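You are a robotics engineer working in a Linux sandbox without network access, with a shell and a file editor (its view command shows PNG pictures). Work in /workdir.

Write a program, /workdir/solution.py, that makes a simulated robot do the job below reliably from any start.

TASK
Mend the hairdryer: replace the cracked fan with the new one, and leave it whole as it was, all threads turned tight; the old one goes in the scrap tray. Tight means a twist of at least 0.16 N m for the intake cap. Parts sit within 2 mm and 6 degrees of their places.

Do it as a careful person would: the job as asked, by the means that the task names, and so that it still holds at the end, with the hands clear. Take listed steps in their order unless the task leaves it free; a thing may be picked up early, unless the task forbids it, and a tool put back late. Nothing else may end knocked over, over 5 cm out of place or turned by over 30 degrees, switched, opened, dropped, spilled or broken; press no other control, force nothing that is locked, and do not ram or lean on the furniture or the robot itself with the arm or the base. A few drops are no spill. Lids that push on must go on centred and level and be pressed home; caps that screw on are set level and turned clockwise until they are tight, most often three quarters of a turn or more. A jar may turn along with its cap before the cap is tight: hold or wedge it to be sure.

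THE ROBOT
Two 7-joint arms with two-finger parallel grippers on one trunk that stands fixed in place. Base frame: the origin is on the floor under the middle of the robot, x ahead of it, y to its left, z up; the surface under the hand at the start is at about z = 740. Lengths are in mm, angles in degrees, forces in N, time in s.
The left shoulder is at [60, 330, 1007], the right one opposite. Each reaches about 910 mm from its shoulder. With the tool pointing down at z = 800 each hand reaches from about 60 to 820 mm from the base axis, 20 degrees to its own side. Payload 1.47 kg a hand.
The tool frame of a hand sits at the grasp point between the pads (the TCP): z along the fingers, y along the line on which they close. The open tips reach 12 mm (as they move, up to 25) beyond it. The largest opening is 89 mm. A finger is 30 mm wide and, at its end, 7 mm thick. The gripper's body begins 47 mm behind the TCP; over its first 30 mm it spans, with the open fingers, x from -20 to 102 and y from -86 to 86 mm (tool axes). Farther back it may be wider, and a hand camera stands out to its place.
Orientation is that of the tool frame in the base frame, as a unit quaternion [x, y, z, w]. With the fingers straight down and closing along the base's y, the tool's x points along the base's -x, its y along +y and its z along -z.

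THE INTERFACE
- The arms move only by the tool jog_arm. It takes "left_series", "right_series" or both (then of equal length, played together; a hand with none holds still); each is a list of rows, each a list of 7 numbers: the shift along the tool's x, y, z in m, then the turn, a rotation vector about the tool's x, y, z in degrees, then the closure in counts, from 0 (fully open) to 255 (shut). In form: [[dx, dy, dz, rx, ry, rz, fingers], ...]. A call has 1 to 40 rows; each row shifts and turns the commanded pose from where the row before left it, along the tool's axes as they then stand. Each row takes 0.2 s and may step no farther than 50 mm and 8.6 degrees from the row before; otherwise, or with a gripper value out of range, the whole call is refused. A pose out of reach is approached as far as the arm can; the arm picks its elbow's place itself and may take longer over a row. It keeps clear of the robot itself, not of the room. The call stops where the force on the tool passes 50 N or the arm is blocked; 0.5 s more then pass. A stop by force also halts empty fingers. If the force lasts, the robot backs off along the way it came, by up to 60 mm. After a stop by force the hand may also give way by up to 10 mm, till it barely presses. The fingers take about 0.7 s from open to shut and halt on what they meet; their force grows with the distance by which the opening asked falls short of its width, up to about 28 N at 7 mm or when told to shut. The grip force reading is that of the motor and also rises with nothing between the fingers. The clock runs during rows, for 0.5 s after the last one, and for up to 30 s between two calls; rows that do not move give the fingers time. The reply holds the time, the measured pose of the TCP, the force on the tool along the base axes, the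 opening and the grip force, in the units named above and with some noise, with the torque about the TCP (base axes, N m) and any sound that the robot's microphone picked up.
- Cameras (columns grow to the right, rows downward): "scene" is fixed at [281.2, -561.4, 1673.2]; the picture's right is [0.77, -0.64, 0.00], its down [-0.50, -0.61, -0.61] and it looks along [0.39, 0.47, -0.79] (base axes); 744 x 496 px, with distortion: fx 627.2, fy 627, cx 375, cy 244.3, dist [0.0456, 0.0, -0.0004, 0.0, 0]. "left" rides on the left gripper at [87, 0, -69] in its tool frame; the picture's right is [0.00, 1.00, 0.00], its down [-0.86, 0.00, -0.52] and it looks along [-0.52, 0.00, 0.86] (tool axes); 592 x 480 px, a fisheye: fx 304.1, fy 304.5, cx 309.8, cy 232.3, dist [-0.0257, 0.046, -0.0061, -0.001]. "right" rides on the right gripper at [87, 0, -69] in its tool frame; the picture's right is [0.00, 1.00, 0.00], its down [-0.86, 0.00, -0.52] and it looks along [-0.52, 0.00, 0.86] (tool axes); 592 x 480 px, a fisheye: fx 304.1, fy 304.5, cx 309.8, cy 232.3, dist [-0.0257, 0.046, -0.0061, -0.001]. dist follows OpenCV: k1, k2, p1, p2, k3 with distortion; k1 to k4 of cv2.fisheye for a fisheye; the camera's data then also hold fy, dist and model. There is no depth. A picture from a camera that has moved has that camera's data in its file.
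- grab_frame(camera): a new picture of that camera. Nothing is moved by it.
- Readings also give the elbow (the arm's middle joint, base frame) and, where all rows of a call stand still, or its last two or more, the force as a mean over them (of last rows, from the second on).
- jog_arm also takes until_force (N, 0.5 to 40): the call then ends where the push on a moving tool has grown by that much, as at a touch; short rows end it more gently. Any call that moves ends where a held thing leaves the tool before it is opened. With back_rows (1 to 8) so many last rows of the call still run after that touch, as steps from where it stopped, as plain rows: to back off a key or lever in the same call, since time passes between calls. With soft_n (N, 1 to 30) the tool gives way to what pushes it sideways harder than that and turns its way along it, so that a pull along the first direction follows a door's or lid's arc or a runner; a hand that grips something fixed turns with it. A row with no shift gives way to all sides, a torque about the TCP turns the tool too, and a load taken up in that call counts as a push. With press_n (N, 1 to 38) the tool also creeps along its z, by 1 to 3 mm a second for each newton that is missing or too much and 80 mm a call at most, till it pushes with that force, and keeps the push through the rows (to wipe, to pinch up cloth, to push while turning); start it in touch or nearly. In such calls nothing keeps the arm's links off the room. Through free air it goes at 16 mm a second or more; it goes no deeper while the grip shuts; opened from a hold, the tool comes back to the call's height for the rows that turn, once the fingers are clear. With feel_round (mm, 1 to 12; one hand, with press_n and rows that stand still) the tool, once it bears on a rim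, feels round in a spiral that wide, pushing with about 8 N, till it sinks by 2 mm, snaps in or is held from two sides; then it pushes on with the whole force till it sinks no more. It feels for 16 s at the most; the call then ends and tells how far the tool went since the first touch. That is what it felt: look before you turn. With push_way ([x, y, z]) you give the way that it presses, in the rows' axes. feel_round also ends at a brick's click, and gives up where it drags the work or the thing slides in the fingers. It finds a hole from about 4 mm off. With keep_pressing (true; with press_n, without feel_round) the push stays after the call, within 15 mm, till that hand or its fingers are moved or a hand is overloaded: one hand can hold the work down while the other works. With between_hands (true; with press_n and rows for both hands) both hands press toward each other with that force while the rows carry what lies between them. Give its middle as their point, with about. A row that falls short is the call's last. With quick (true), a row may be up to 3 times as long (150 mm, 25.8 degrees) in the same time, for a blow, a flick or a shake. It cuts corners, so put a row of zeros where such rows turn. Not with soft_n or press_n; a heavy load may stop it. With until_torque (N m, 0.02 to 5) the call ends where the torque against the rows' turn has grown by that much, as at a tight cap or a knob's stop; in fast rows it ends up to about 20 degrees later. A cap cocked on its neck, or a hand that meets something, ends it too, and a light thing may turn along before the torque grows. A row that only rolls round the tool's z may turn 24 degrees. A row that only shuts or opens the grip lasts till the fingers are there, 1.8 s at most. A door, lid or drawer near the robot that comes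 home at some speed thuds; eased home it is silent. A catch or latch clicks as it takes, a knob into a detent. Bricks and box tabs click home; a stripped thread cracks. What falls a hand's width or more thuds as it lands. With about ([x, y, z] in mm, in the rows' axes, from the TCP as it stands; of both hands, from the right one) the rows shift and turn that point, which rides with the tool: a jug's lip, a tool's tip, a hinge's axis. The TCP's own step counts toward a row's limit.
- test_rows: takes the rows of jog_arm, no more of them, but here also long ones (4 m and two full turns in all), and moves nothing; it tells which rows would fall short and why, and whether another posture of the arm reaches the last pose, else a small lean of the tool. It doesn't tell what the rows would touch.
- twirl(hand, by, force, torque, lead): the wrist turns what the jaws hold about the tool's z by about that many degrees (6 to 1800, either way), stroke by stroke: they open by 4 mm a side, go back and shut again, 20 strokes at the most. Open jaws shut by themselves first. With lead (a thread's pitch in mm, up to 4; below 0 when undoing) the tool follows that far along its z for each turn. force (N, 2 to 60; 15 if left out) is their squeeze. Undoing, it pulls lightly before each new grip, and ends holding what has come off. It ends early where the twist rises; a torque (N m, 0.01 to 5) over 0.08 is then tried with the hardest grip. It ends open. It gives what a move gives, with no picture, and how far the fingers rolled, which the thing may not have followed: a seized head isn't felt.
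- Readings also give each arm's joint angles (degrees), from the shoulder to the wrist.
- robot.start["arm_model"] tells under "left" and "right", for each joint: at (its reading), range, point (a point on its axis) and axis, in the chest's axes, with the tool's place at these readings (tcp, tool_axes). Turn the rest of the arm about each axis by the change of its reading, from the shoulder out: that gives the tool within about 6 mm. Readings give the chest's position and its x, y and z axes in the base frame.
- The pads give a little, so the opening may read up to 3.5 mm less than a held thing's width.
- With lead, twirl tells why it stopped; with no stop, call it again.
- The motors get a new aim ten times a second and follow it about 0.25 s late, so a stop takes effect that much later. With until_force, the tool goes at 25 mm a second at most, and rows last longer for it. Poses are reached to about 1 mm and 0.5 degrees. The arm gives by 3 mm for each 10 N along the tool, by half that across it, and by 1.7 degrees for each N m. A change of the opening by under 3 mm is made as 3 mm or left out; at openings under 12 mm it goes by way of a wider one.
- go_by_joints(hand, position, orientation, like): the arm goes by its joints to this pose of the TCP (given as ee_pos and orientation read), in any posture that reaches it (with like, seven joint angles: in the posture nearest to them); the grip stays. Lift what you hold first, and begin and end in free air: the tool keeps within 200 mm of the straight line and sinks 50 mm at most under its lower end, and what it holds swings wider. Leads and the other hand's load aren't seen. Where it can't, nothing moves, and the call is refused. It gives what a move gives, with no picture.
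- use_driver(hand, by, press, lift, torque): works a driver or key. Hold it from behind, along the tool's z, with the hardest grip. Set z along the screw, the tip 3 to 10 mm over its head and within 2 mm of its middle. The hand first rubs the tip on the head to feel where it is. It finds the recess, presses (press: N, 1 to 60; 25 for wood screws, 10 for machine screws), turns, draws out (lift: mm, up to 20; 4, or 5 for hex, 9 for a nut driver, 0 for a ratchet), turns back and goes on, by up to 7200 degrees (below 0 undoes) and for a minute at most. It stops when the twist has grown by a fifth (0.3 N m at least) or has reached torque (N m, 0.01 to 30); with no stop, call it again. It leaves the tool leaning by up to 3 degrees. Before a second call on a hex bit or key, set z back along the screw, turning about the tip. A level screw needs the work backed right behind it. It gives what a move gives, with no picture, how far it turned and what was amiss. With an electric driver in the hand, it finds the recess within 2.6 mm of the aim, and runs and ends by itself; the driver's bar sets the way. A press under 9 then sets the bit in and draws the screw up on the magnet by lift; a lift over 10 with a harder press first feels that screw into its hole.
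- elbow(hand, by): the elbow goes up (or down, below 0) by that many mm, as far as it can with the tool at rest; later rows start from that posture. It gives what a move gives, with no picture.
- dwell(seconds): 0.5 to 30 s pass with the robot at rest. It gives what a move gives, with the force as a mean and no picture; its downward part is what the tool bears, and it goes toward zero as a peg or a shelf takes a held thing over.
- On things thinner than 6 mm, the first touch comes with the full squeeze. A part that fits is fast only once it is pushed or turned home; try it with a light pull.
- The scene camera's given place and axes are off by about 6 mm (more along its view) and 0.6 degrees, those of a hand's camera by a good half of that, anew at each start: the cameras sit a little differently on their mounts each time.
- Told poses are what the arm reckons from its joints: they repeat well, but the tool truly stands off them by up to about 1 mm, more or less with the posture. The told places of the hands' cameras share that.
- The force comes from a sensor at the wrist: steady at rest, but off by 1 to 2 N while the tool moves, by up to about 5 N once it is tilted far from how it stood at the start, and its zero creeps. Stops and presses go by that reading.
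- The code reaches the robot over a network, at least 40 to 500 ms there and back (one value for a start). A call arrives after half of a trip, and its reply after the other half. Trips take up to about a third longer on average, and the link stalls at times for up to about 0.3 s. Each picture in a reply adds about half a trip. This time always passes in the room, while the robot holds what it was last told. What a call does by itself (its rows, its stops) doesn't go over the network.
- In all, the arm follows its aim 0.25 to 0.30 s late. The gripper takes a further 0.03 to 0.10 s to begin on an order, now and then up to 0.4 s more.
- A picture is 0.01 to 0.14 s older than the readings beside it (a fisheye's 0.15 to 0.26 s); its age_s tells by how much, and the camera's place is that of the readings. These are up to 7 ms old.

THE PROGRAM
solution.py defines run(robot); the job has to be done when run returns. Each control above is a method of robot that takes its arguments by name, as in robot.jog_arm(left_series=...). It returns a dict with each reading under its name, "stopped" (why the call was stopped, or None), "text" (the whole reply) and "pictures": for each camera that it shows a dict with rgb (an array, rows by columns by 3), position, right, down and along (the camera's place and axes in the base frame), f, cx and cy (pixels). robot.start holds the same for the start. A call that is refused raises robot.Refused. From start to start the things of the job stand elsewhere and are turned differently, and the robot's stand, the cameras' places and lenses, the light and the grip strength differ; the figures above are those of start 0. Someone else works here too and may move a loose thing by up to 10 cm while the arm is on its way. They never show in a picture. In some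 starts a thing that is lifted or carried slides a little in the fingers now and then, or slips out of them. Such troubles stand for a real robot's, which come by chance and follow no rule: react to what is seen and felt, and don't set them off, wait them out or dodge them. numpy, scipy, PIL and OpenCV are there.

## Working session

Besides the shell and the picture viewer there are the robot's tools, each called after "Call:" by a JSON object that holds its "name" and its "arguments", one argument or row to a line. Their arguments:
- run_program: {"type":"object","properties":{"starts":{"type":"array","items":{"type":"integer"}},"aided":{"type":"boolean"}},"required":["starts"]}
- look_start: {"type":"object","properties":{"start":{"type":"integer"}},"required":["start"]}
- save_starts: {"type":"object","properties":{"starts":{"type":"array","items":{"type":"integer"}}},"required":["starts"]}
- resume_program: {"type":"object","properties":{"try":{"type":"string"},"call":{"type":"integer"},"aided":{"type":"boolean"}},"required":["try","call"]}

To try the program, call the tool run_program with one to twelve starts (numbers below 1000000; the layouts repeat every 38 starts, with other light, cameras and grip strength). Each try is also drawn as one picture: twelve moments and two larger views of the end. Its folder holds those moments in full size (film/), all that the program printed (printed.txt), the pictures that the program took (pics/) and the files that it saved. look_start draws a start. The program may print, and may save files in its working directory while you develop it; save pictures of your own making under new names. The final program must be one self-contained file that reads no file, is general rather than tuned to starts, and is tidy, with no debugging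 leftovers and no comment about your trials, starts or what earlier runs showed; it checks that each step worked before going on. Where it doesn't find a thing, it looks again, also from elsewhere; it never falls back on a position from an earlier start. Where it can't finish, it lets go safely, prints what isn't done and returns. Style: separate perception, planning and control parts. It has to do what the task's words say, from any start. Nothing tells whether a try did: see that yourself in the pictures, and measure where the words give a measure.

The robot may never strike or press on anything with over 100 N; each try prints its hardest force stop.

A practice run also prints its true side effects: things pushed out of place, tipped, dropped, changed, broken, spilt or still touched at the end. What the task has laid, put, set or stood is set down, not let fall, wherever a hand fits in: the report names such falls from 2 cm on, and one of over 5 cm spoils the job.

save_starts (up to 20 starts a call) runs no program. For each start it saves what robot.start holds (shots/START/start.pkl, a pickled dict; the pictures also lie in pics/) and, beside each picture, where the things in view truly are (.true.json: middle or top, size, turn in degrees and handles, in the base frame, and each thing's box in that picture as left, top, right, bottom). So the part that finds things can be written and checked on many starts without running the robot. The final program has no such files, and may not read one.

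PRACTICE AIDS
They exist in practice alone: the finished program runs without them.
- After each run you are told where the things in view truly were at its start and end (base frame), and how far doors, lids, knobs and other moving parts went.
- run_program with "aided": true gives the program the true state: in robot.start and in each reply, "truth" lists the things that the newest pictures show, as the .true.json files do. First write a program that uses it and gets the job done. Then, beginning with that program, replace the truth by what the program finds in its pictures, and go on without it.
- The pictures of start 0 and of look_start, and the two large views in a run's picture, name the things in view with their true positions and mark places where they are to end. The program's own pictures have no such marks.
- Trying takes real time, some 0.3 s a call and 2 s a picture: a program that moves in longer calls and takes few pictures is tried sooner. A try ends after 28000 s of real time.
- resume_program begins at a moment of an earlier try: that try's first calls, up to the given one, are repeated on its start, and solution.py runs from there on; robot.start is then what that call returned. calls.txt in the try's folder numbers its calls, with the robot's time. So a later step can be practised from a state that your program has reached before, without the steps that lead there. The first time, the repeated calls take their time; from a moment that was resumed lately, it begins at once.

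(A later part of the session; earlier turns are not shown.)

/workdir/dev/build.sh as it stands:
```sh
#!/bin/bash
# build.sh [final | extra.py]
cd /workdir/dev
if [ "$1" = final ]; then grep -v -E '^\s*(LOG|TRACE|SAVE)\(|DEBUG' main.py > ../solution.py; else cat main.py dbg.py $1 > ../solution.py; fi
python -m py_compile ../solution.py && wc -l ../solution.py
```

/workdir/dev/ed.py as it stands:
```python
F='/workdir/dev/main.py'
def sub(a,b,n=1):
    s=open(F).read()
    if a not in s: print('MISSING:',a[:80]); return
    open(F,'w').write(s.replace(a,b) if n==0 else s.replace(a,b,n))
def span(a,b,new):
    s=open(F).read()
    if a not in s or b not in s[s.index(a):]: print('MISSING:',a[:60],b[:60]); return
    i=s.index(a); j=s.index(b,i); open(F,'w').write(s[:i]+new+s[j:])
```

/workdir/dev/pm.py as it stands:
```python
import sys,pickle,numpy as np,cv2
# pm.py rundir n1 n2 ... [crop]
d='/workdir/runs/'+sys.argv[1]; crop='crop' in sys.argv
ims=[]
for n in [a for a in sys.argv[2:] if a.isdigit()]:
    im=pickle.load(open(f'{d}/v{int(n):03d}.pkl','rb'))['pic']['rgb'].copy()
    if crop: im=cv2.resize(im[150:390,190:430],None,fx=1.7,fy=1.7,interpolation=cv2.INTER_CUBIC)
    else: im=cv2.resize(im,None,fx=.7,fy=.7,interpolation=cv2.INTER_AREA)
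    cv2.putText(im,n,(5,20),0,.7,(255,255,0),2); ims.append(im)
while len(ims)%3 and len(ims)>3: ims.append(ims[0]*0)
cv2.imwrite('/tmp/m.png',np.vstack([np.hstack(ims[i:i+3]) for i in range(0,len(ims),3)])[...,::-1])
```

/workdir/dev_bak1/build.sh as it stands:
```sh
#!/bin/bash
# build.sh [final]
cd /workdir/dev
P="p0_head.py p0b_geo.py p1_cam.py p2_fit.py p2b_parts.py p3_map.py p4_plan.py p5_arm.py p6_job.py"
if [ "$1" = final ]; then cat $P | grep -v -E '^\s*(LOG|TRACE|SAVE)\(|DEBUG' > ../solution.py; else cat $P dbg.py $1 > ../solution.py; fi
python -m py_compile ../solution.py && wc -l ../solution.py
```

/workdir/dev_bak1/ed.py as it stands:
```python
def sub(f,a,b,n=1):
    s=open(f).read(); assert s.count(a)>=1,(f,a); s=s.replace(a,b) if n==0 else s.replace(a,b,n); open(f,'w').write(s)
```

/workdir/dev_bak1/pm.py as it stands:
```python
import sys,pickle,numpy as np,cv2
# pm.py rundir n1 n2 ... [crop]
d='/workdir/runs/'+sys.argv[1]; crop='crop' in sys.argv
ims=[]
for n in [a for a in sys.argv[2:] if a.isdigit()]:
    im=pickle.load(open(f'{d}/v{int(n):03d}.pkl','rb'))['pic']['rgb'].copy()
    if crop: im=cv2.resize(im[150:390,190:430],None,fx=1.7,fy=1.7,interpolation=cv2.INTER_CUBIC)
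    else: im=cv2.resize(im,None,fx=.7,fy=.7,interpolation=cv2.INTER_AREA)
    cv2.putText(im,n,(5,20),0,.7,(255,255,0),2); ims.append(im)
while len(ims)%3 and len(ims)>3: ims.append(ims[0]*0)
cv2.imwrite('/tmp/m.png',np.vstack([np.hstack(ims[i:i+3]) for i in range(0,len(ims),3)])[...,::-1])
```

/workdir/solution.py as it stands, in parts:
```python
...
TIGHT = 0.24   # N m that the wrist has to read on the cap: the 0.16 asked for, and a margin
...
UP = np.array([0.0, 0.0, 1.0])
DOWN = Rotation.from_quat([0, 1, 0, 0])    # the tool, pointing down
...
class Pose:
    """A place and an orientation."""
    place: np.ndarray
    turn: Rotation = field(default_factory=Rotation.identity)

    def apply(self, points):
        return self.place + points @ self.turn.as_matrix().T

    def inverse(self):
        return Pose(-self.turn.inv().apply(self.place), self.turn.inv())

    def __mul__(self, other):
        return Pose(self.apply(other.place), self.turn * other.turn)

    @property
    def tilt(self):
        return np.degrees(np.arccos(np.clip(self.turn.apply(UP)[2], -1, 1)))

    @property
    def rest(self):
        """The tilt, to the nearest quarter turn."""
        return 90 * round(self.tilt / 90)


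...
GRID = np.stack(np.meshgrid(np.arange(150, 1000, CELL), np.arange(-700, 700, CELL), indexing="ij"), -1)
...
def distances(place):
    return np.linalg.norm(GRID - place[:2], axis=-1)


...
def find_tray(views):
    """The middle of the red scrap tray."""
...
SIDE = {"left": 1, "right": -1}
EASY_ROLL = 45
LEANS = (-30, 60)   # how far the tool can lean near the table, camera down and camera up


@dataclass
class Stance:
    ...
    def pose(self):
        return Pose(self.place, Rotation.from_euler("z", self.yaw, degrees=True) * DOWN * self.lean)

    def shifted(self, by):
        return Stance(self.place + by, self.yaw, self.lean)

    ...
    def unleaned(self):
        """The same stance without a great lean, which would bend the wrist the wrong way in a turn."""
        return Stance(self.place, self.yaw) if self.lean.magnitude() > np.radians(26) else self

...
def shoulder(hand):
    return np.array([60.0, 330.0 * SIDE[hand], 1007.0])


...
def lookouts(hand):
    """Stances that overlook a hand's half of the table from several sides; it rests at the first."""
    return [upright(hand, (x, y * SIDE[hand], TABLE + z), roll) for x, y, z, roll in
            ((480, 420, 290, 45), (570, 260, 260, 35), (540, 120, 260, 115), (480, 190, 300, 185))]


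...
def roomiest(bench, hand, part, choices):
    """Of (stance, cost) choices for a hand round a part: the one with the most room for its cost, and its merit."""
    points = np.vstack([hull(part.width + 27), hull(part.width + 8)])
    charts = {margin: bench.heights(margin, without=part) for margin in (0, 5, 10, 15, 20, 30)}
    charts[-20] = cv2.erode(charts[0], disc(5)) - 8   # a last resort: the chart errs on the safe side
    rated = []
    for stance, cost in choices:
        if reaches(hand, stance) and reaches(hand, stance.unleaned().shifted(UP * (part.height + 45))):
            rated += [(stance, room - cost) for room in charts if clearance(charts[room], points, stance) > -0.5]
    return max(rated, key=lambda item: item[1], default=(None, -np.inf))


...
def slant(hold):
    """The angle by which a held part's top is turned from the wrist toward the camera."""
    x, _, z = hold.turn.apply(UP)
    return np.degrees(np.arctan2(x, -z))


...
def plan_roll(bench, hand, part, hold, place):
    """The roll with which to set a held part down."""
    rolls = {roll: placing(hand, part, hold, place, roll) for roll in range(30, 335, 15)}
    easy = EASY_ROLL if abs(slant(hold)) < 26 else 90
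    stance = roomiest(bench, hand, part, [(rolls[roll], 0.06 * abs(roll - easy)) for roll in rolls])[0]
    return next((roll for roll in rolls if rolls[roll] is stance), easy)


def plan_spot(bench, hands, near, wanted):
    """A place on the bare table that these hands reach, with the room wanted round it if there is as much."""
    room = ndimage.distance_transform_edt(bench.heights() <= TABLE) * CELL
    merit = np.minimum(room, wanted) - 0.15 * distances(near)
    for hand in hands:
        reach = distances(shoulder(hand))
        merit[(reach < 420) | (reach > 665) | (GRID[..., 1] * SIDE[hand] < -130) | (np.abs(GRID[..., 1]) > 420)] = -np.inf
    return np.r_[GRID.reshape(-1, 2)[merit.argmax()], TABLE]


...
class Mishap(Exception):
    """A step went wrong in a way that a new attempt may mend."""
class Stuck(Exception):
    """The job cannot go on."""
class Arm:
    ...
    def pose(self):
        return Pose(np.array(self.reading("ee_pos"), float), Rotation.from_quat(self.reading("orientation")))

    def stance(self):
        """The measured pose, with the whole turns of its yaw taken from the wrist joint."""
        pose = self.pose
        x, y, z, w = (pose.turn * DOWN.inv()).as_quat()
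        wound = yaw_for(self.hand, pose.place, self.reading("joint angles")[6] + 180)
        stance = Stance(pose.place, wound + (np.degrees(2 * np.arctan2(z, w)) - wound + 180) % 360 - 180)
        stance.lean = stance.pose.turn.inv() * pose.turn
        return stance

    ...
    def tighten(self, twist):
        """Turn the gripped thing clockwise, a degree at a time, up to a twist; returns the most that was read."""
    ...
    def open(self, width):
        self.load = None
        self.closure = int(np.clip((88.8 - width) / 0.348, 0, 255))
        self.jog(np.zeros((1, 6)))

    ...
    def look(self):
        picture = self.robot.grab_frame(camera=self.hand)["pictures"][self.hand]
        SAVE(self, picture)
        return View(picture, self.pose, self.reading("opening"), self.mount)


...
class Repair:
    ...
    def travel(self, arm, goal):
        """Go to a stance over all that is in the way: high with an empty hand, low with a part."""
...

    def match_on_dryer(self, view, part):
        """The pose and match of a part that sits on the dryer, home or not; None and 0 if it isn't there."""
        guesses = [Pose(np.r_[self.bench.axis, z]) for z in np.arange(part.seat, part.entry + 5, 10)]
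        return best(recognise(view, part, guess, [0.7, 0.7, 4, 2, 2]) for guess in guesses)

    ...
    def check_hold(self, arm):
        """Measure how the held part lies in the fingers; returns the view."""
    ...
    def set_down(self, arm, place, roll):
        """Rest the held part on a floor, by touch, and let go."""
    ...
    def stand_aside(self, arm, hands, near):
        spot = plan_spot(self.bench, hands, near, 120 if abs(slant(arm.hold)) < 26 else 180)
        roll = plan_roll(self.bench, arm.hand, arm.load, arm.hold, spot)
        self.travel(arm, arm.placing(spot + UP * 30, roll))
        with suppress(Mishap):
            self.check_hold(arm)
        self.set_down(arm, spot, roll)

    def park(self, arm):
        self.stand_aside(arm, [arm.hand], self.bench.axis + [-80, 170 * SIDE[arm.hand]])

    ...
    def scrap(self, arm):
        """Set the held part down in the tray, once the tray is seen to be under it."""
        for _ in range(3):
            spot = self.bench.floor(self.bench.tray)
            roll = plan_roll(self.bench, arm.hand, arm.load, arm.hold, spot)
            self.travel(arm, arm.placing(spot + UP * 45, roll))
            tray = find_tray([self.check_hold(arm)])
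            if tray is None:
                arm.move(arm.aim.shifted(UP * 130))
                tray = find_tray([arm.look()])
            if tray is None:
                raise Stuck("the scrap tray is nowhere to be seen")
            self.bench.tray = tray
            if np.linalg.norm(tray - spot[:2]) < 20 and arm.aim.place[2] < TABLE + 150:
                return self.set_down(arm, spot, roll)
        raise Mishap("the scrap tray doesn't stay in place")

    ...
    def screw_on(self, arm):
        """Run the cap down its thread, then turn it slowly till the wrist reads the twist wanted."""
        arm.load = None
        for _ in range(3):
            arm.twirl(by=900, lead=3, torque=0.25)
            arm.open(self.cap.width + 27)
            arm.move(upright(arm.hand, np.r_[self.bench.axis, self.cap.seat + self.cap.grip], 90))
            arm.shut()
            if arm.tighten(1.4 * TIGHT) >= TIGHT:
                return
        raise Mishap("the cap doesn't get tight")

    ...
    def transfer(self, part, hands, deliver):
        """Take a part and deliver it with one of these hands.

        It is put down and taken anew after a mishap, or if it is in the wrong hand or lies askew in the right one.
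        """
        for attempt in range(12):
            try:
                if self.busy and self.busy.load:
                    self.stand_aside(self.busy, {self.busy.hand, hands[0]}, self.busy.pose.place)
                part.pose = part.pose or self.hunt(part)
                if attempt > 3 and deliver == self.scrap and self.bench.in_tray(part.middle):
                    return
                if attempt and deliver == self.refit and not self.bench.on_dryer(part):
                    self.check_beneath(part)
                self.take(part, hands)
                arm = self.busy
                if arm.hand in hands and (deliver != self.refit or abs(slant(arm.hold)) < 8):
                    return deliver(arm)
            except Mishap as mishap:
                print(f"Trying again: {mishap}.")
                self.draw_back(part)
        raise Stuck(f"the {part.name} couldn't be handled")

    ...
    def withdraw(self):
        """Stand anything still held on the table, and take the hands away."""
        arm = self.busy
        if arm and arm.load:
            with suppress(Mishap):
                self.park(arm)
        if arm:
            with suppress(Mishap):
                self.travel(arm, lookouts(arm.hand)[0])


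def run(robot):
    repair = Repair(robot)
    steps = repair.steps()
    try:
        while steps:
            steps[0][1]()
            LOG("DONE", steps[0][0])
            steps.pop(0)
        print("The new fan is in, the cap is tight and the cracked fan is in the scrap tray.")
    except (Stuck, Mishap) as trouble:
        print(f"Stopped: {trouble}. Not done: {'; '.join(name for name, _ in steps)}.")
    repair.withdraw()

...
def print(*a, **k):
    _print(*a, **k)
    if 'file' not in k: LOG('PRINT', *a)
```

```bash
cd /workdir/dev && ls old; grep -n -i -E 'tight|twist' old/* | cut -c1-220 | head -40; ls ../runs | sed 's/_start.*//' | uniq -c | tr '\n' ' '
```

```text
e1.py
e10.py
e11.py
e12.py
e13.py
e2.py
e3.py
e4.py
e5.py
e6.py
e7.py
e8.py
e9.py
p0_head.py
p0b_geo.py
p1_cam.py
p2_fit.py
p2b_parts.py
p3_map.py
p4_plan.py
p5_arm.py
p6_job.py
t1.py
t10.py
t11.py
t12.py
t2.py
t3.py
t4.py
t5.py
t6.py
t7.py
t8.py
t9.py
z1.py
old/p0_head.py:17:TIGHT = 0.24   # N m that the wrist has to read on the cap: the 0.16 asked for, and a margin
old/p5_arm.py:92:    def tighten(self, twist):
old/p5_arm.py:93:        """Turn the gripped thing clockwise, a degree at a time, up to a twist; returns the most that was read."""
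old/p5_arm.py:98:            LOG("twist", round(self.reading("moment")[2] - slack, 2))
old/p5_arm.py:99:            if most >= twist:
old/p6_job.py:26:                ("screw the intake cap on tight", lambda: self.transfer(self.cap, [self.fitter], self.refit))]
old/p6_job.py:297:        """Run the cap down its thread, then turn it slowly till the wrist reads the twist wanted."""
old/p6_job.py:304:            if arm.tighten(1.4 * TIGHT) >= TIGHT:
old/p6_job.py:306:        raise Mishap("the cap doesn't get tight")
old/p6_job.py:359:        print("The new fan is in, the cap is tight and the cracked fan is in the scrap tray.")
      1 003       1 004       1 005       1 006       1 007       6 008       1 009      12 010      12 011       1 012       1 013       7 014       1 015       1 016       2 017      12 018      12 019      12 020      12 021      12 022      12 023       8 024       6 025       1 026       1 027       6 028       8 029       8 030       1 031       6 032      10 033      12 034       8 035       8 036      12 037 
```

```bash
cd /workdir/runs && for d in 00[0-9]_* 01[0-3]_*; do n=$(grep -c -E ' twist [-0-9]' $d/log.txt 2>/dev/null); [ -n "$n" ] && [ "$n" != 0 ] && echo "$d $(grep -E ' twist [-0-9]' $d/log.txt | cut -c1-60 | awk '{$1="";$2="";print}' | tr '\n' ';' | cut -c1-200)"; done | head -30; ls 037_start127; tail -5 037_start127/calls.txt | cut -c1-300
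```

```text
calls.txt
film
film.png
joints.txt
log.txt
pics
printed.txt
solution.py
v001.pkl
v002.pkl
v003.pkl
v004.pkl
v005.pkl
v006.pkl
v007.pkl
v008.pkl
v009.pkl
v010.pkl
v011.pkl
v012.pkl
v013.pkl
v014.pkl
v015.pkl
v016.pkl
v017.pkl
v018.pkl
v019.pkl
v020.pkl
v021.pkl
v022.pkl
v023.pkl
v024.pkl
v025.pkl
v026.pkl
v027.pkl
v028.pkl
v029.pkl
v030.pkl
v031.pkl
v032.pkl
v033.pkl
v034.pkl
v035.pkl
v036.pkl
v037.pkl
v038.pkl
v039.pkl
v040.pkl
v041.pkl
v042.pkl
v043.pkl
v044.pkl
v045.pkl
v046.pkl
v047.pkl
v048.pkl
v049.pkl
v050.pkl
197 468.1 s jog_arm
198 470.1 s jog_arm
199 470.2 s grab_frame
200 473.1 s jog_arm
201 476.0 s jog_arm
```

```bash
cd /workdir/runs && for d in 003_* 004_* 005_* 006_* 007_* 008_start0 009_* 012_* 013_* 015_* 016_* 017_*; do echo "== $d"; (cat $d/log.txt 2>/dev/null || cat $d/printed.txt) | grep -i -E "torque|twist" | cut -c1-230 | tail -8; done | head -90
```

```text
== 003_start0
== 004_start0
== 005_start0
== 006_start0
== 007_start0
twirl p [654.8, -50.1, 921.9] e [   0.7    0.3 -179.2] F [0.0, -0.4, -0.4] Mz 0.01 o 70.8 gf 0.0 the twist at the wrist rose to the torque asked for fingers rolled=142.0 strokes=4
stopped: the twist at the wrist rose to the torque asked for
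== 008_start0
== 009_start1
== 012_start0
== 013_start0
-171.5 [0.07, 0.01, -0.18] cap -80.0 865.0  stopped in row 3 (right hand): the torque grew by the amount asked; th
== 015_start0
== 016_start0
== 017_start0
 993.6     r call {'until_torque': 0.3} [655.  -49.3 919.9] o 56.9 F [-0.6, -1.4, -0.1] stopped in row 10 (right hand): the torque grew by the amount asked; the commanded pose is now the measured on 
 993.6 twist -0.02 0.03
1005.2     r call {'force': 30, 'by': 900, 'lead': 3, 'torque': 0.25} [655.  -49.2 920.3] o 70.8 F [0.0, -0.4, -0.7] the twist at the wrist rose to the torque asked for 
1010.8     r call {'until_torque': 0.3} [655.  -49.1 920.1] o 56.9 F [0.0, -0.4, -0.1] stopped in row 3 (right hand): the torque grew by the amount asked; the commanded pose is now the measured one 
1010.8 twist -0.22 0.0
1022.2     r call {'force': 30, 'by': 900, 'lead': 3, 'torque': 0.25} [655.1 -49.6 920.4] o 70.8 F [0.4, -0.4, -0.3] the twist at the wrist rose to the torque asked for 
1027.8     r call {'until_torque': 0.3} [655.2 -49.4 919.7] o 56.9 F [0.1, -0.5, -0.4] stopped in row 3 (right hand): the torque grew by the amount asked; the commanded pose is now the measured one 
1027.8 twist -0.23 0.03
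== 017_start17
 430.2     l call {'force': 30, 'by': 900, 'lead': 3, 'torque': 0.25} [605.2  49.7 922.9] o 70.8 F [0.0, 1.3, -0.2] the twist at the wrist rose to the torque asked for 
 436.0     l call {'until_torque': 0.3} [605.6  49.7 920.1] o 55.9 F [0.3, 1.9, 0.0] stopped in row 3 (left hand): the torque grew by the amount asked; the commanded pose is now the measured one 
 436.0 twist -0.3 0.0cat: 008_start0/printed.txt: No such file or directory
```

```bash
cd /workdir/runs && cat 013_start0/printed.txt | cut -c1-200 | head -60; echo; cat 013_start0/solution.py | tail -40; echo; cat 012_start0/printed.txt | cut -c1-200 | tail -30
```

```text
-179.2 [0.06, -0.01, 0.01] cap -88.0 865.0  
-176.6 [0.26, -0.13, -0.27] cap -86.0 865.0  
-173.8 [0.08, -0.01, -0.23] cap -83.0 865.0  
-170.7 [0.05, 0.01, -0.21] cap -80.0 865.0  
-171.5 [0.07, 0.01, -0.18] cap -80.0 865.0  stopped in row 3 (right hand): the torque grew by the amount asked; th
-171.4 [0.05, -0.02, -0.21] cap -80.0 865.0  
-172.5 [0.0, -0.05, 0.28] cap -81.0 865.0  
-174.5 [0.02, 0.02, 0.27] cap -83.0 865.0  
-176.6 [0.0, 0.01, 0.27] cap -85.0 865.0  
-178.7 [0.02, 0.01, 0.29] cap -87.0 865.0  
179.5 [0.01, 0.03, 0.27] cap -89.0 865.0  
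177.7 [0.01, 0.04, 0.5] cap -90.0 865.0  
171.4 [0.03, 0.0, 0.26] cap -90.0 865.0  
166.3 [0.16, -0.1, 0.83] cap -90.0 865.0  
159.9 [0.03, 0.04, 0.58] cap -90.0 865.0  
153.8 [0.04, 0.02, 0.45] cap -90.0 865.0  
147.6 [-0.02, -0.04, 0.5] cap -90.0 865.0  
142.3 [0.11, -0.05, 0.81] cap -90.0 865.0  
136.1 [0.0, 0.06, 0.61] cap -90.0 865.0  
129.3 [0.08, -0.08, 0.38] cap -90.0 865.0  

        for i in range(n):
            Ri = R0 * Rot.from_rotvec(rv * i / n, degrees=True)
            out.append([*(Ri.inv().apply(d / n) / 1000), *(rv / n), s.grip])
        s.cp, s.cR = np.array(p, float), R
        return out
    def go(s, p, R=None, step=30, turn=8, hold=0, quiet=False, **kw):
        rows = s.rows(p, R, step, turn) + [[0]*6 + [s.grip]] * hold
        for i in range(0, len(rows), 40):
            s.jog(rows[i:i+40], **kw)
            if s.last['stopped']:
                s.cp = s.p
                break
        if not quiet or s.last['stopped']: s.show('go %s' % np.round(p, 1))
    def fingers(s, g, n=1):
        s.grip = g
        s.jog([[0]*6 + [g]] * n); s.show('grip %d' % g)
    def pic(s, name, cam=None):
        r = s.r.grab_frame(camera=cam or s.h)
        r['arm'] = {k: v for k, v in s.last.items() if k not in ('pictures',)}
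        pickle.dump({k: v for k, v in r.items()}, open(name + '.pkl', 'wb'))
        return r
def truth(rep, name):
    for t in rep['truth']:
        if t['name'] == name: return t
def T(r, *names):
    print('   TRUTH', [(t['name'], t.get('centre'), t['yaw'], t.get('tilt'), t.get('foot_top_z')) for t in r['truth'] if t['name'] in names])
def run(robot):
    a = Arm(robot, 'right'); a.grip = 255
    show = a.show; a.show = lambda tag: None
    a.fingers(255); a.jog([[0]*6 + [255]] * 3); out = []
    def rec():
        t = truth(robot.grab_frame(camera='right'), 'intake cap')
        print(round((a.R * down(0).inv()).as_euler('xyz', degrees=True)[2], 1), a.last['right_moment'], 'cap', t['yaw'], t['foot_top_z'][0], a.last.get('heard', ''), (a.last['stopped'] or '')[:70])
    rec()
    for k in range(3):
        a.jog([[0, 0, 0, 0, 0, -3, 255]] + [[0]*6 + [255]] * 2); rec()
    a.jog([[0, 0, 0, 0, 0, 1, 255]] * 30, until_torque=0.22); rec()
    a.jog([[0]*6 + [255]] * 3); rec()
    for k in range(14):
        a.jog([[0, 0, 0, 0, 0, 2 if k < 6 else 6, 255]] + [[0]*6 + [255]] * 2); rec()

exact [[0.0, -0.5, 0.0], [-0.2, 1.1, -0.1], [0.1, -0.3, -0.1], [0.1, -0.3, -0.1]]
[0, 0] from [655.3 -49.7 926.1] to [656.1 -50.5 919.9] [1.1, 0.2, -0.4] True
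exact [[1.0, -0.2, -0.1], [-0.4, -0.3, -0.2], [0.3, 0.3, -0.2], [-0.4, -0.5, -0.1]]
[1, 0] from [656.1 -50.4 926.2] to [656.3 -50.3 915.8] [-0.1, -0.2, 0.1] False
exact [[0.8, 0.0, -0.9], [0.1, -0.8, 0.2], [0.0, 0.6, 0.3], [-0.8, -0.2, 0.2]]
[-1, 0] from [653.6 -50.  926.6] to [654.  -49.8 923.5] [-0.1, -0.4, 0.4] True
[0, 1] from [654.9 -48.6 925.9] to [655.2 -48.5 923.2] [-0.1, -0.4, -0.1] True
[0, -1] from [655.6 -51.7 925.3] to [656.3 -50.5 916.2] [2.1, 1.6, 0.5] False
exact [[0.5, 0.4, 0.2], [-0.2, -0.4, 0.1], [0.1, 0.8, -0.1], [-0.7, 0.0, 0.0]]
[1.6, 0] from [656.7 -49.2 926.1] to [656.8 -49.7 922.4] [-0.4, -0.8, 0.1] True
exact [[0.2, -0.3, -0.5], [0.2, -0.2, -0.5], [-0.6, 0.6, 0.8], [0.2, -0.2, -0.2]]
[-1.6, 0] from [653.6 -49.8 926.2] to [654.1 -49.6 923.3] [-0.4, -0.3, 0.5] True
[0, 1.6] from [655.2 -48.6 925.6] to [656.  -48.2 923.3] [-0.1, -0.3, -0.2] True
[0, -1.6] from [655.6 -51.2 925.9] to [656.4 -50.6 916.3] [1.9, 1.5, 0.5] False
feel 4.4 p [656.7, -50.4, 903.6] e [ 0.1 -0.5 -0.1] F [-0.2, -0.2, 0.0] Mz 0.01 o 36.7 gf 27.8 stopped in row 3 (right hand): it sank and bears again, or is held from two sides; the com the right tool
   TRUTH [('new fan', [655.0, -50.0, 890.0], 17.0, 0, [879.0, 901.0])]
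feel 5.9 p [656.3, -50.0, 903.3] e [ 0.1 -0.6 -0.1] F [0.1, -0.2, 0.7] Mz 0.01 o 36.7 gf 27.5 stopped in row 3 (right hand): it sank and bears again, or is held from two sides; the com the right tool 
   TRUTH [('new fan', [655.0, -50.0, 890.0], 17.0, 0, [879.0, 901.0])]
```

```bash
cd /workdir/dev && grep -E "pic|DONE" ../runs/037_start126/log.txt | cut -c1-100 | sed -n 9,70p; python pm.py 037_start126 13 14 15 17 40 41 crop
```

```text
  55.5 DONE find the dryer, the tray and the new fan
  70.2     pic 9 l [655.  50. 987.] J [39, 44, -28, 53, 19, 86, -143]
 136.8     pic 10 l [655.  50. 999.] J [42, 47, -37, 50, 27, 90, 164]
 152.6     pic 11 l [615. 264. 826.] J [2, 27, 5, 106, -3, 48, -133]
 161.4     pic 12 l [614. 264. 877.] J [1, 22, 6, 103, -3, 55, -133]
 161.4 DONE unscrew the intake cap
 168.2     pic 13 l [654.  51. 980.] J [18, 42, 14, 56, -9, 83, -131]
 182.5     pic 14 l [654.  50. 941.] J [17, 41, 14, 64, -10, 76, -130]
 190.2     pic 15 l [480. 330. 796.] J [-3, 8, 3, 139, -1, 32, -134]
 198.7     pic 16 l [481. 329. 861.] J [-4, 0, 4, 136, 0, 44, -135]
 198.7 DONE lift off the guard with its filters
 206.1     pic 17 l [654.  49. 949.] J [17, 42, 15, 61, -10, 78, -130]
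 217.3     pic 18 l [655.  49. 939.] J [16, 42, 15, 63, -10, 76, -130]
 223.7     pic 19 l [490. -65. 796.] J [26, 35, 19, 100, -15, 47, -126]
 232.2     pic 20 l [490. -66. 827.] J [25, 33, 21, 98, -14, 52, -126]
 251.4     pic 21 r [490. -66. 835.] J [62, 19, -32, 119, 14, 46, -145]
 256.6     pic 22 r [490. -66. 792.] J [61, 25, -30, 120, 19, 40, -148]
 260.3     pic 23 r [491. -67. 766.] J [59, 28, -28, 120, 22, 37, -150]
 264.1     pic 24 r [491. -67. 796.] J [60, 24, -30, 120, 18, 40, -148]
 270.9     pic 25 r [ 679. -260.  815.] J [27, 42, -27, 86, 22, 57, -148]
 279.5     pic 26 r [ 680. -260.  830.] J [27, 41, -27, 86, 21, 58, -147]
 279.5 DONE put the cracked fan in the scrap tray
 293.7     pic 27 l [529. 156. 836.] J [8, 16, 13, 120, -5, 44, -131]
 298.8     pic 28 l [529. 156. 793.] J [8, 21, 12, 121, -7, 38, -130]
 302.5     pic 29 l [530. 155. 766.] J [9, 25, 12, 122, -8, 34, -129]
 306.4     pic 30 l [530. 156. 797.] J [8, 21, 13, 121, -7, 38, -130]
 310.3     pic 31 l [586. 108. 952.] J [9, 21, 16, 93, -6, 67, -133]
 313.2     pic 32 l [655.  50. 953.] J [16, 42, 15, 61, -10, 79, -130]
 315.6     pic 33 l [656.  50. 930.] J [16, 41, 16, 65, -10, 74, -130]
 324.8     pic 34 l [655.  50. 945.] J [16, 42, 16, 62, -11, 77, -130]
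 324.8 DONE fit the new fan
 333.2     pic 35 l [480. 330. 870.] J [-6, -1, 6, 136, 0, 46, -135]
 338.5     pic 36 l [480. 330. 827.] J [-6, 4, 6, 138, 0, 38, -135]
 345.0     pic 37 l [480. 330. 767.] J [-6, 13, 5, 139, -2, 28, -133]
 348.9     pic 38 l [480. 330. 797.] J [-6, 8, 6, 139, -2, 33, -134]
 354.9     pic 39 l [607. 127. 945.] J [7, 24, 16, 90, -7, 67, -135]
 358.0     pic 40 l [654.  50. 946.] J [16, 41, 16, 63, -11, 77, -130]
 360.0     pic 41 l [654.  50. 933.] J [15, 41, 16, 65, -11, 75, -130]
 369.9     pic 42 l [655.  50. 975.] J [16, 42, 17, 57, -11, 82, -130]
 369.9 DONE refit the guard with its filters
 377.9     pic 43 l [616. 266. 886.] J [-4, 22, 12, 102, -5, 56, -132]
 383.0     pic 44 l [616. 266. 843.] J [-4, 25, 11, 105, -6, 50, -131]
 388.6     pic 45 l [616. 265. 794.] J [-3, 30, 11, 106, -8, 44, -130]
 392.5     pic 46 l [616. 266. 824.] J [-4, 27, 12, 106, -7, 48, -130]
 397.2     pic 47 l [ 638.  139. 1003.] J [5, 29, 19, 74, -9, 79, -137]
 400.3     pic 48 l [ 656.   50. 1002.] J [16, 44, 19, 50, -13, 88, -130]
 402.4     pic 49 l [655.  50. 990.] J [15, 42, 19, 54, -13, 85, -130]
 487.6     pic 50 l [655.  51. 981.] J [12, 43, 25, 55, -17, 84, -128]
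 487.6 DONE screw the intake cap on tight
```

View /tmp/m.png

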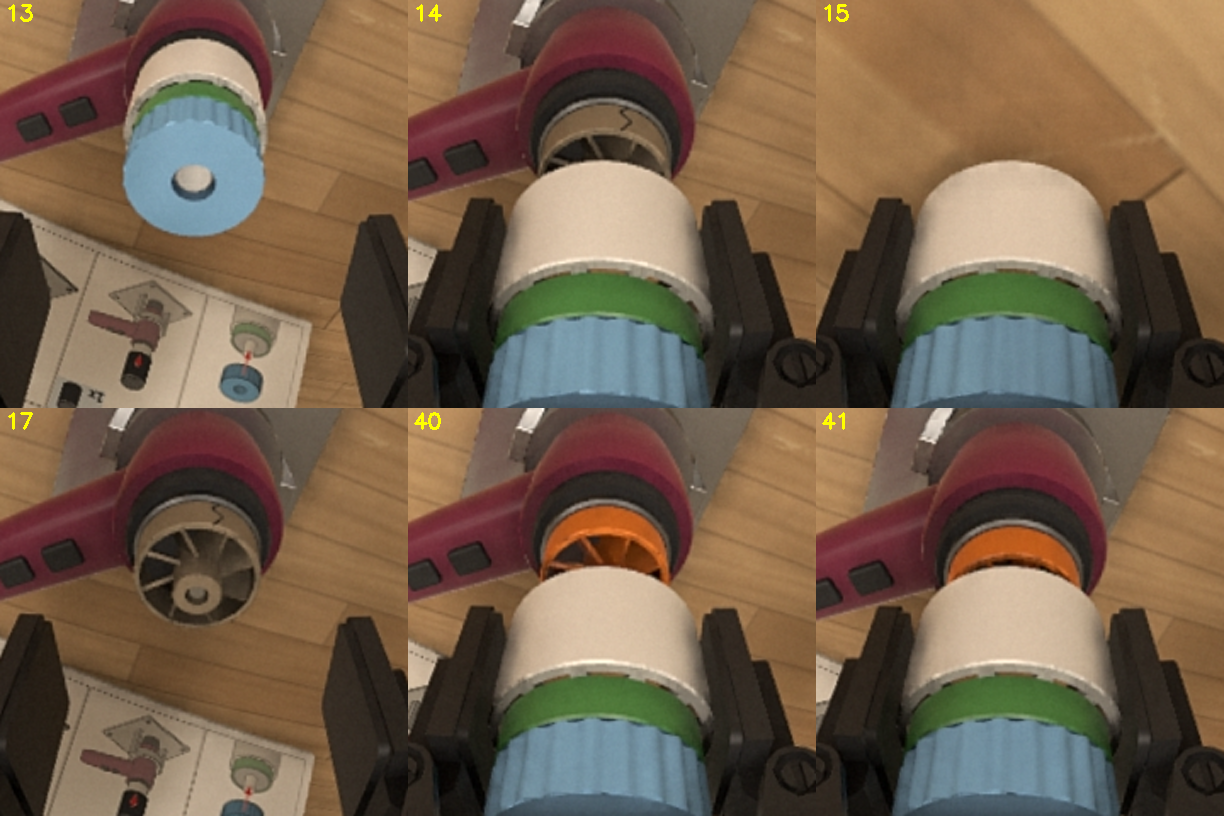

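```bash
cd /workdir/dev && cat > /tmp/e.py <<'EOF'
import sys; sys.path.insert(0,'/workdir/dev')
from ed import *
span('''            tray = find_tray([self.check_hold(arm)])''', '''        raise Mishap("the scrap tray doesn't stay in place")''',
'''            tray = find_tray([self.check_hold(arm)])
            self.bench.tray = self.seek_tray(arm) if tray is None else tray
            if tray is not None and np.linalg.norm(tray - spot[:2]) < 20:
                return self.set_down(arm, spot, roll)
''')
sub('''    def match_on_dryer(self, view, part):''',
'''    def seek_tray(self, arm):
        """Look for the tray from higher up, then from the hand's lookouts."""
        for stance in [arm.aim.shifted(UP * 130)] + lookouts(arm.hand):
            self.travel(arm, stance)
            tray = find_tray([arm.look()])
            if tray is not None:
                return tray
        raise Stuck("the scrap tray is nowhere to be seen")

    def match_on_dryer(self, view, part):''')
EOF
python /tmp/e.py; ./build.sh final; awk 'length>120 {print FILENAME": "FNR": "length": "$0}' ../solution.py; python -m pyflakes ../solution.py 2>&1 | head; python -m pycodestyle --max-line-length=120 ../solution.py 2>&1 | head
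```

```text
1243 ../solution.py
../solution.py: 691: 122:         merit[(reach < 420) | (reach > 665) | (GRID[..., 1] * SIDE[hand] < -130) | (np.abs(GRID[..., 1]) > 420)] = -np.inf
python3.13: No module named pyflakes
python3.13: No module named pycodestyle
```

```bash
cd /workdir/dev && cat > /tmp/e.py <<'EOF'
import sys; sys.path.insert(0,'/workdir/dev')
from ed import *
sub('''        reach = distances(shoulder(hand))
        merit[(reach < 420) | (reach > 665) | (GRID[..., 1] * SIDE[hand] < -130) | (np.abs(GRID[..., 1]) > 420)] = -np.inf''',
'''        reach, outward = distances(shoulder(hand)), GRID[..., 1] * SIDE[hand]
        merit[(reach < 420) | (reach > 665) | (outward < -130) | (outward > 420)] = -np.inf''')
sub('''    @property
    def height(self):
        return max(solid[3]''', '''    @property
    def gape(self):
        """The opening with which the fingers go round it."""
        return self.width + 27

    @property
    def height(self):
        return max(solid[3]''')
sub("part.width + 27", "part.gape", 0)
sub("self.cap.width + 27", "self.cap.gape", 0)
span('''        arm = self.busy
        if arm and arm.load:''', '''

def run(robot):''', '''        arm = self.busy
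        for _ in range(3):
            with suppress(Mishap):
                if arm.load:
                    self.park(arm)
                return self.travel(arm, lookouts(arm.hand)[0])
''')
sub('''    repair.withdraw()''', '''    if repair.busy:
        repair.withdraw()''')
sub('''take the hands away."""''', '''take the working hand back to its rest."""''')
sub('''TIGHT = 0.24   # N m that the wrist has to read on the cap: the 0.16 asked for, and a margin
''', '''TIGHT = 0.24   # N m that the wrist has to read on the cap: the 0.16 asked for, and a margin
HOME = 0.336   # N m at which the hand stops turning the cap
''')
sub("arm.tighten(1.4 * TIGHT)", "arm.tighten(HOME)")
sub('''LEANS = (-30, 60)   # how far the tool can lean near the table, camera down and camera up
''', '''LEANS = (-30, 60)   # how far the tool can lean near the table, camera down and camera up
GREAT_LEAN = 26
''')
sub("np.radians(26)", "np.radians(GREAT_LEAN)")
sub("abs(slant(hold)) < 26", "abs(slant(hold)) < GREAT_LEAN")
sub("abs(slant(arm.hold)) < 26", "abs(slant(arm.hold)) < GREAT_LEAN")
EOF
python /tmp/e.py; ./build.sh final; awk 'length>120 {print FNR": "length": "$0}' ../solution.py
python - <<'EOF'
import ast,re,collections
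src=open('/workdir/solution.py').read(); T=ast.parse(src)
for f in ast.walk(T):
    if isinstance(f,ast.FunctionDef):
        st={n.id for n in ast.walk(f) if isinstance(n,ast.Name) and isinstance(n.ctx,ast.Store)}|{a.arg for a in f.args.args}
        ld={n.id for n in ast.walk(f) if isinstance(n,ast.Name) and isinstance(n.ctx,ast.Load)}
        u=st-ld-{'_','self'}
        if u: print('unused in',f.name,u)
W=collections.Counter(re.findall(r'\w+',src))
for f in ast.walk(T):
    if isinstance(f,(ast.FunctionDef,ast.ClassDef)) and W[f.name]<2: print('never used',f.name)
for n in T.body:
    if isinstance(n,ast.Assign):
        for t in n.targets:
            if W[t.id]<2: print('const',t.id)
print([m.start() for m in re.finditer(r'\n\n\n\n',src)], re.findall(r'(?i)debug|pickle|open\(.*["\']|start \d|trial',src))
EOF
grep -n '#' ../solution.py | grep -v -- '-----'
```

```text
1250 ../solution.py
unused in stance {'y', 'x'}
never used run
never used __mul__
[] []
17:TIGHT = 0.24   # N m that the wrist has to read on the cap: the 0.16 asked for, and a margin
18:HOME = 0.336   # N m at which the hand stops turning the cap
21:DOWN = Rotation.from_quat([0, 1, 0, 0])    # the tool, pointing down
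22:CAMERA_AT = np.array([86.7, 0.0, -69.7])   # in the tool's frame
56:# Perception: cameras and colours
188:    solids: tuple   # (inner radius, outer radius, bottom, top)
189:    rings: tuple    # circular edges that show in a picture: (radius, height)
289:    grip: float         # the TCP's height over its foot when it is held
290:    seat: float         # its foot's height in its place on the dryer
291:    entry: float        # its foot's height when it just clears what is under it there
292:    pose: Pose = None   # of its foot; None while it is held or lost
375:# Perception: the table seen from above
446:    # What hides a broad stretch of the table is the instruction card, which leans back from its foot.
459:        self.tried = []   # grasps made or attempted; a new attempt prefers another
521:# Planning: stances, free spots and routes
526:LEANS = (-30, 60)   # how far the tool can lean near the table, camera down and camera up
611:    charts[-20] = cv2.erode(charts[0], disc(5)) - 8   # a last resort: the chart errs on the safe side
714:# Control: one arm
731:        self.load, self.hold = None, None   # the part in the fingers, and its pose in the tool's frame
853:# Control: the job
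865:        self.fitter = None   # the hand that works at the dryer
866:        self.busy = None     # the arm that is away from its rest
877:    # Getting about
898:    # Looking
1003:            # One view tells depth and tilt less well than the grasp did, so these are kept.
1008:    # Taking parts
1084:    # Putting parts
1182:    # Seeing a step through
```

```bash
cd /workdir/dev && cat > /tmp/e.py <<'EOF'
import sys; sys.path.insert(0,'/workdir/dev')
from ed import *
sub("x, y, z, w = (pose.turn * DOWN.inv()).as_quat()", "z, w = (pose.turn * DOWN.inv()).as_quat()[2:]")
sub('''TIGHT = 0.24   # N m that the wrist has to read on the cap: the 0.16 asked for, and a margin
HOME = 0.336   # N m at which the hand stops turning the cap
''','''TIGHT = 0.24   # N m that the wrist has to read on the cap: the 0.16 asked for, and a margin
HOME = 0.34    # N m at which the hand stops turning the cap
''')
EOF
python /tmp/e.py; ./build.sh final; sed -n 1,24p ../solution.py; sed -n 1100,1145p ../solution.py; tail -32 ../solution.py; md5sum ../solution.py; cp ../solution.py /workdir/dev/final_candidate1.py
```

```text
1250 ../solution.py
"""Mend a hairdryer that stands nose down in a service stand: swap its cracked fan.

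From the top, the dryer carries a screwed intake cap, a fan guard (with the lint
screen and the air filter on its pin) and the fan, which sits on the motor shaft.
Lengths are in mm, angles in degrees, forces in N; all in the robot's base frame.
"""
from contextlib import suppress
from dataclasses import dataclass, field

import cv2
import numpy as np
from scipy import ndimage
from scipy.optimize import least_squares
from scipy.spatial.transform import Rotation

TABLE = 740.0
TIGHT = 0.24   # N m that the wrist has to read on the cap: the 0.16 asked for, and a margin
HOME = 0.34    # N m at which the hand stops turning the cap
TRAY_SIZE = (150.0, 120.0)
UP = np.array([0.0, 0.0, 1.0])
DOWN = Rotation.from_quat([0, 1, 0, 0])    # the tool, pointing down
CAMERA_AT = np.array([86.7, 0.0, -69.7])   # in the tool's frame


            raise Mishap(f"the {part.name} doesn't show where it was put")

    def stand_aside(self, arm, hands, near):
        spot = plan_spot(self.bench, hands, near, 120 if abs(slant(arm.hold)) < GREAT_LEAN else 180)
        roll = plan_roll(self.bench, arm.hand, arm.load, arm.hold, spot)
        self.travel(arm, arm.placing(spot + UP * 30, roll))
        with suppress(Mishap):
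            self.check_hold(arm)
        self.set_down(arm, spot, roll)

    def park(self, arm):
        self.stand_aside(arm, [arm.hand], self.bench.axis + [-80, 170 * SIDE[arm.hand]])

    def scrap_old_fan(self):
        hands = [hand for hand in SIDE if reaches(hand, upright(hand, np.r_[self.bench.tray, TABLE + 120]))]
        if not hands:
            raise Stuck("the scrap tray is out of reach")
        self.transfer(self.old_fan, hands, self.scrap)

    def scrap(self, arm):
        """Set the held part down in the tray, once the tray is seen to be under it."""
        for _ in range(3):
            spot = self.bench.floor(self.bench.tray)
            roll = plan_roll(self.bench, arm.hand, arm.load, arm.hold, spot)
            self.travel(arm, arm.placing(spot + UP * 45, roll))
            tray = find_tray([self.check_hold(arm)])
            self.bench.tray = self.seek_tray(arm) if tray is None else tray
            if tray is not None and np.linalg.norm(tray - spot[:2]) < 20:
                return self.set_down(arm, spot, roll)
        raise Mishap("the scrap tray doesn't stay in place")

    def refit(self, arm):
        """Lower the held part into its place on the dryer, and check that it sits there."""
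        part = arm.load
        stance = lambda z: arm.placing(np.r_[self.bench.axis, z], EASY_ROLL)
        hover = part.entry + (28 if part is self.new_fan else 18)
        aside = (arm.aim.place - stance(hover).place) * [1, 1, 0]
        self.travel(arm, stance(hover).shifted(aside * 90 / max(90, np.linalg.norm(aside))))
        self.check_hold(arm)
        self.travel(arm, stance(hover))
        view = self.check_hold(arm)
        if part is self.new_fan:
            motor, match = fit(view, MOTOR, Pose(np.r_[self.bench.axis, part.seat - 0.5]), [1.5, 1.5, 0, 0, 0])
            if match > 0.2:
                self.bench.axis = motor.place[:2]
        arm.move(stance(part.entry + 5), step=8)
        arm = self.busy
        with suppress(Mishap):
            if not arm.load:
                arm.open(part.gape)
            near_dryer = np.linalg.norm(arm.aim.place[:2] - self.bench.axis) < 40
            height = part.entry + part.grip + 25 if near_dryer else TABLE + (110 if arm.load else 200)
            arm.move(arm.aim.at_height(max(height, arm.aim.place[2])), step=15)
            arm.call(self.robot.dwell, seconds=1.5)
        part.pose = None

    def withdraw(self):
        """Stand anything still held on the table, and take the working hand back to its rest."""
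        arm = self.busy
        for _ in range(3):
            with suppress(Mishap):
                if arm.load:
                    self.park(arm)
                return self.travel(arm, lookouts(arm.hand)[0])


def run(robot):
    repair = Repair(robot)
    steps = repair.steps()
    try:
        while steps:
            steps[0][1]()
            steps.pop(0)
        print("The new fan is in, the cap is tight and the cracked fan is in the scrap tray.")
    except (Stuck, Mishap) as trouble:
        print(f"Stopped: {trouble}. Not done: {'; '.join(name for name, _ in steps)}.")
    if repair.busy:
        repair.withdraw()
a751c5ede58a7759e3c0e532baef8d5a  ../solution.py
```

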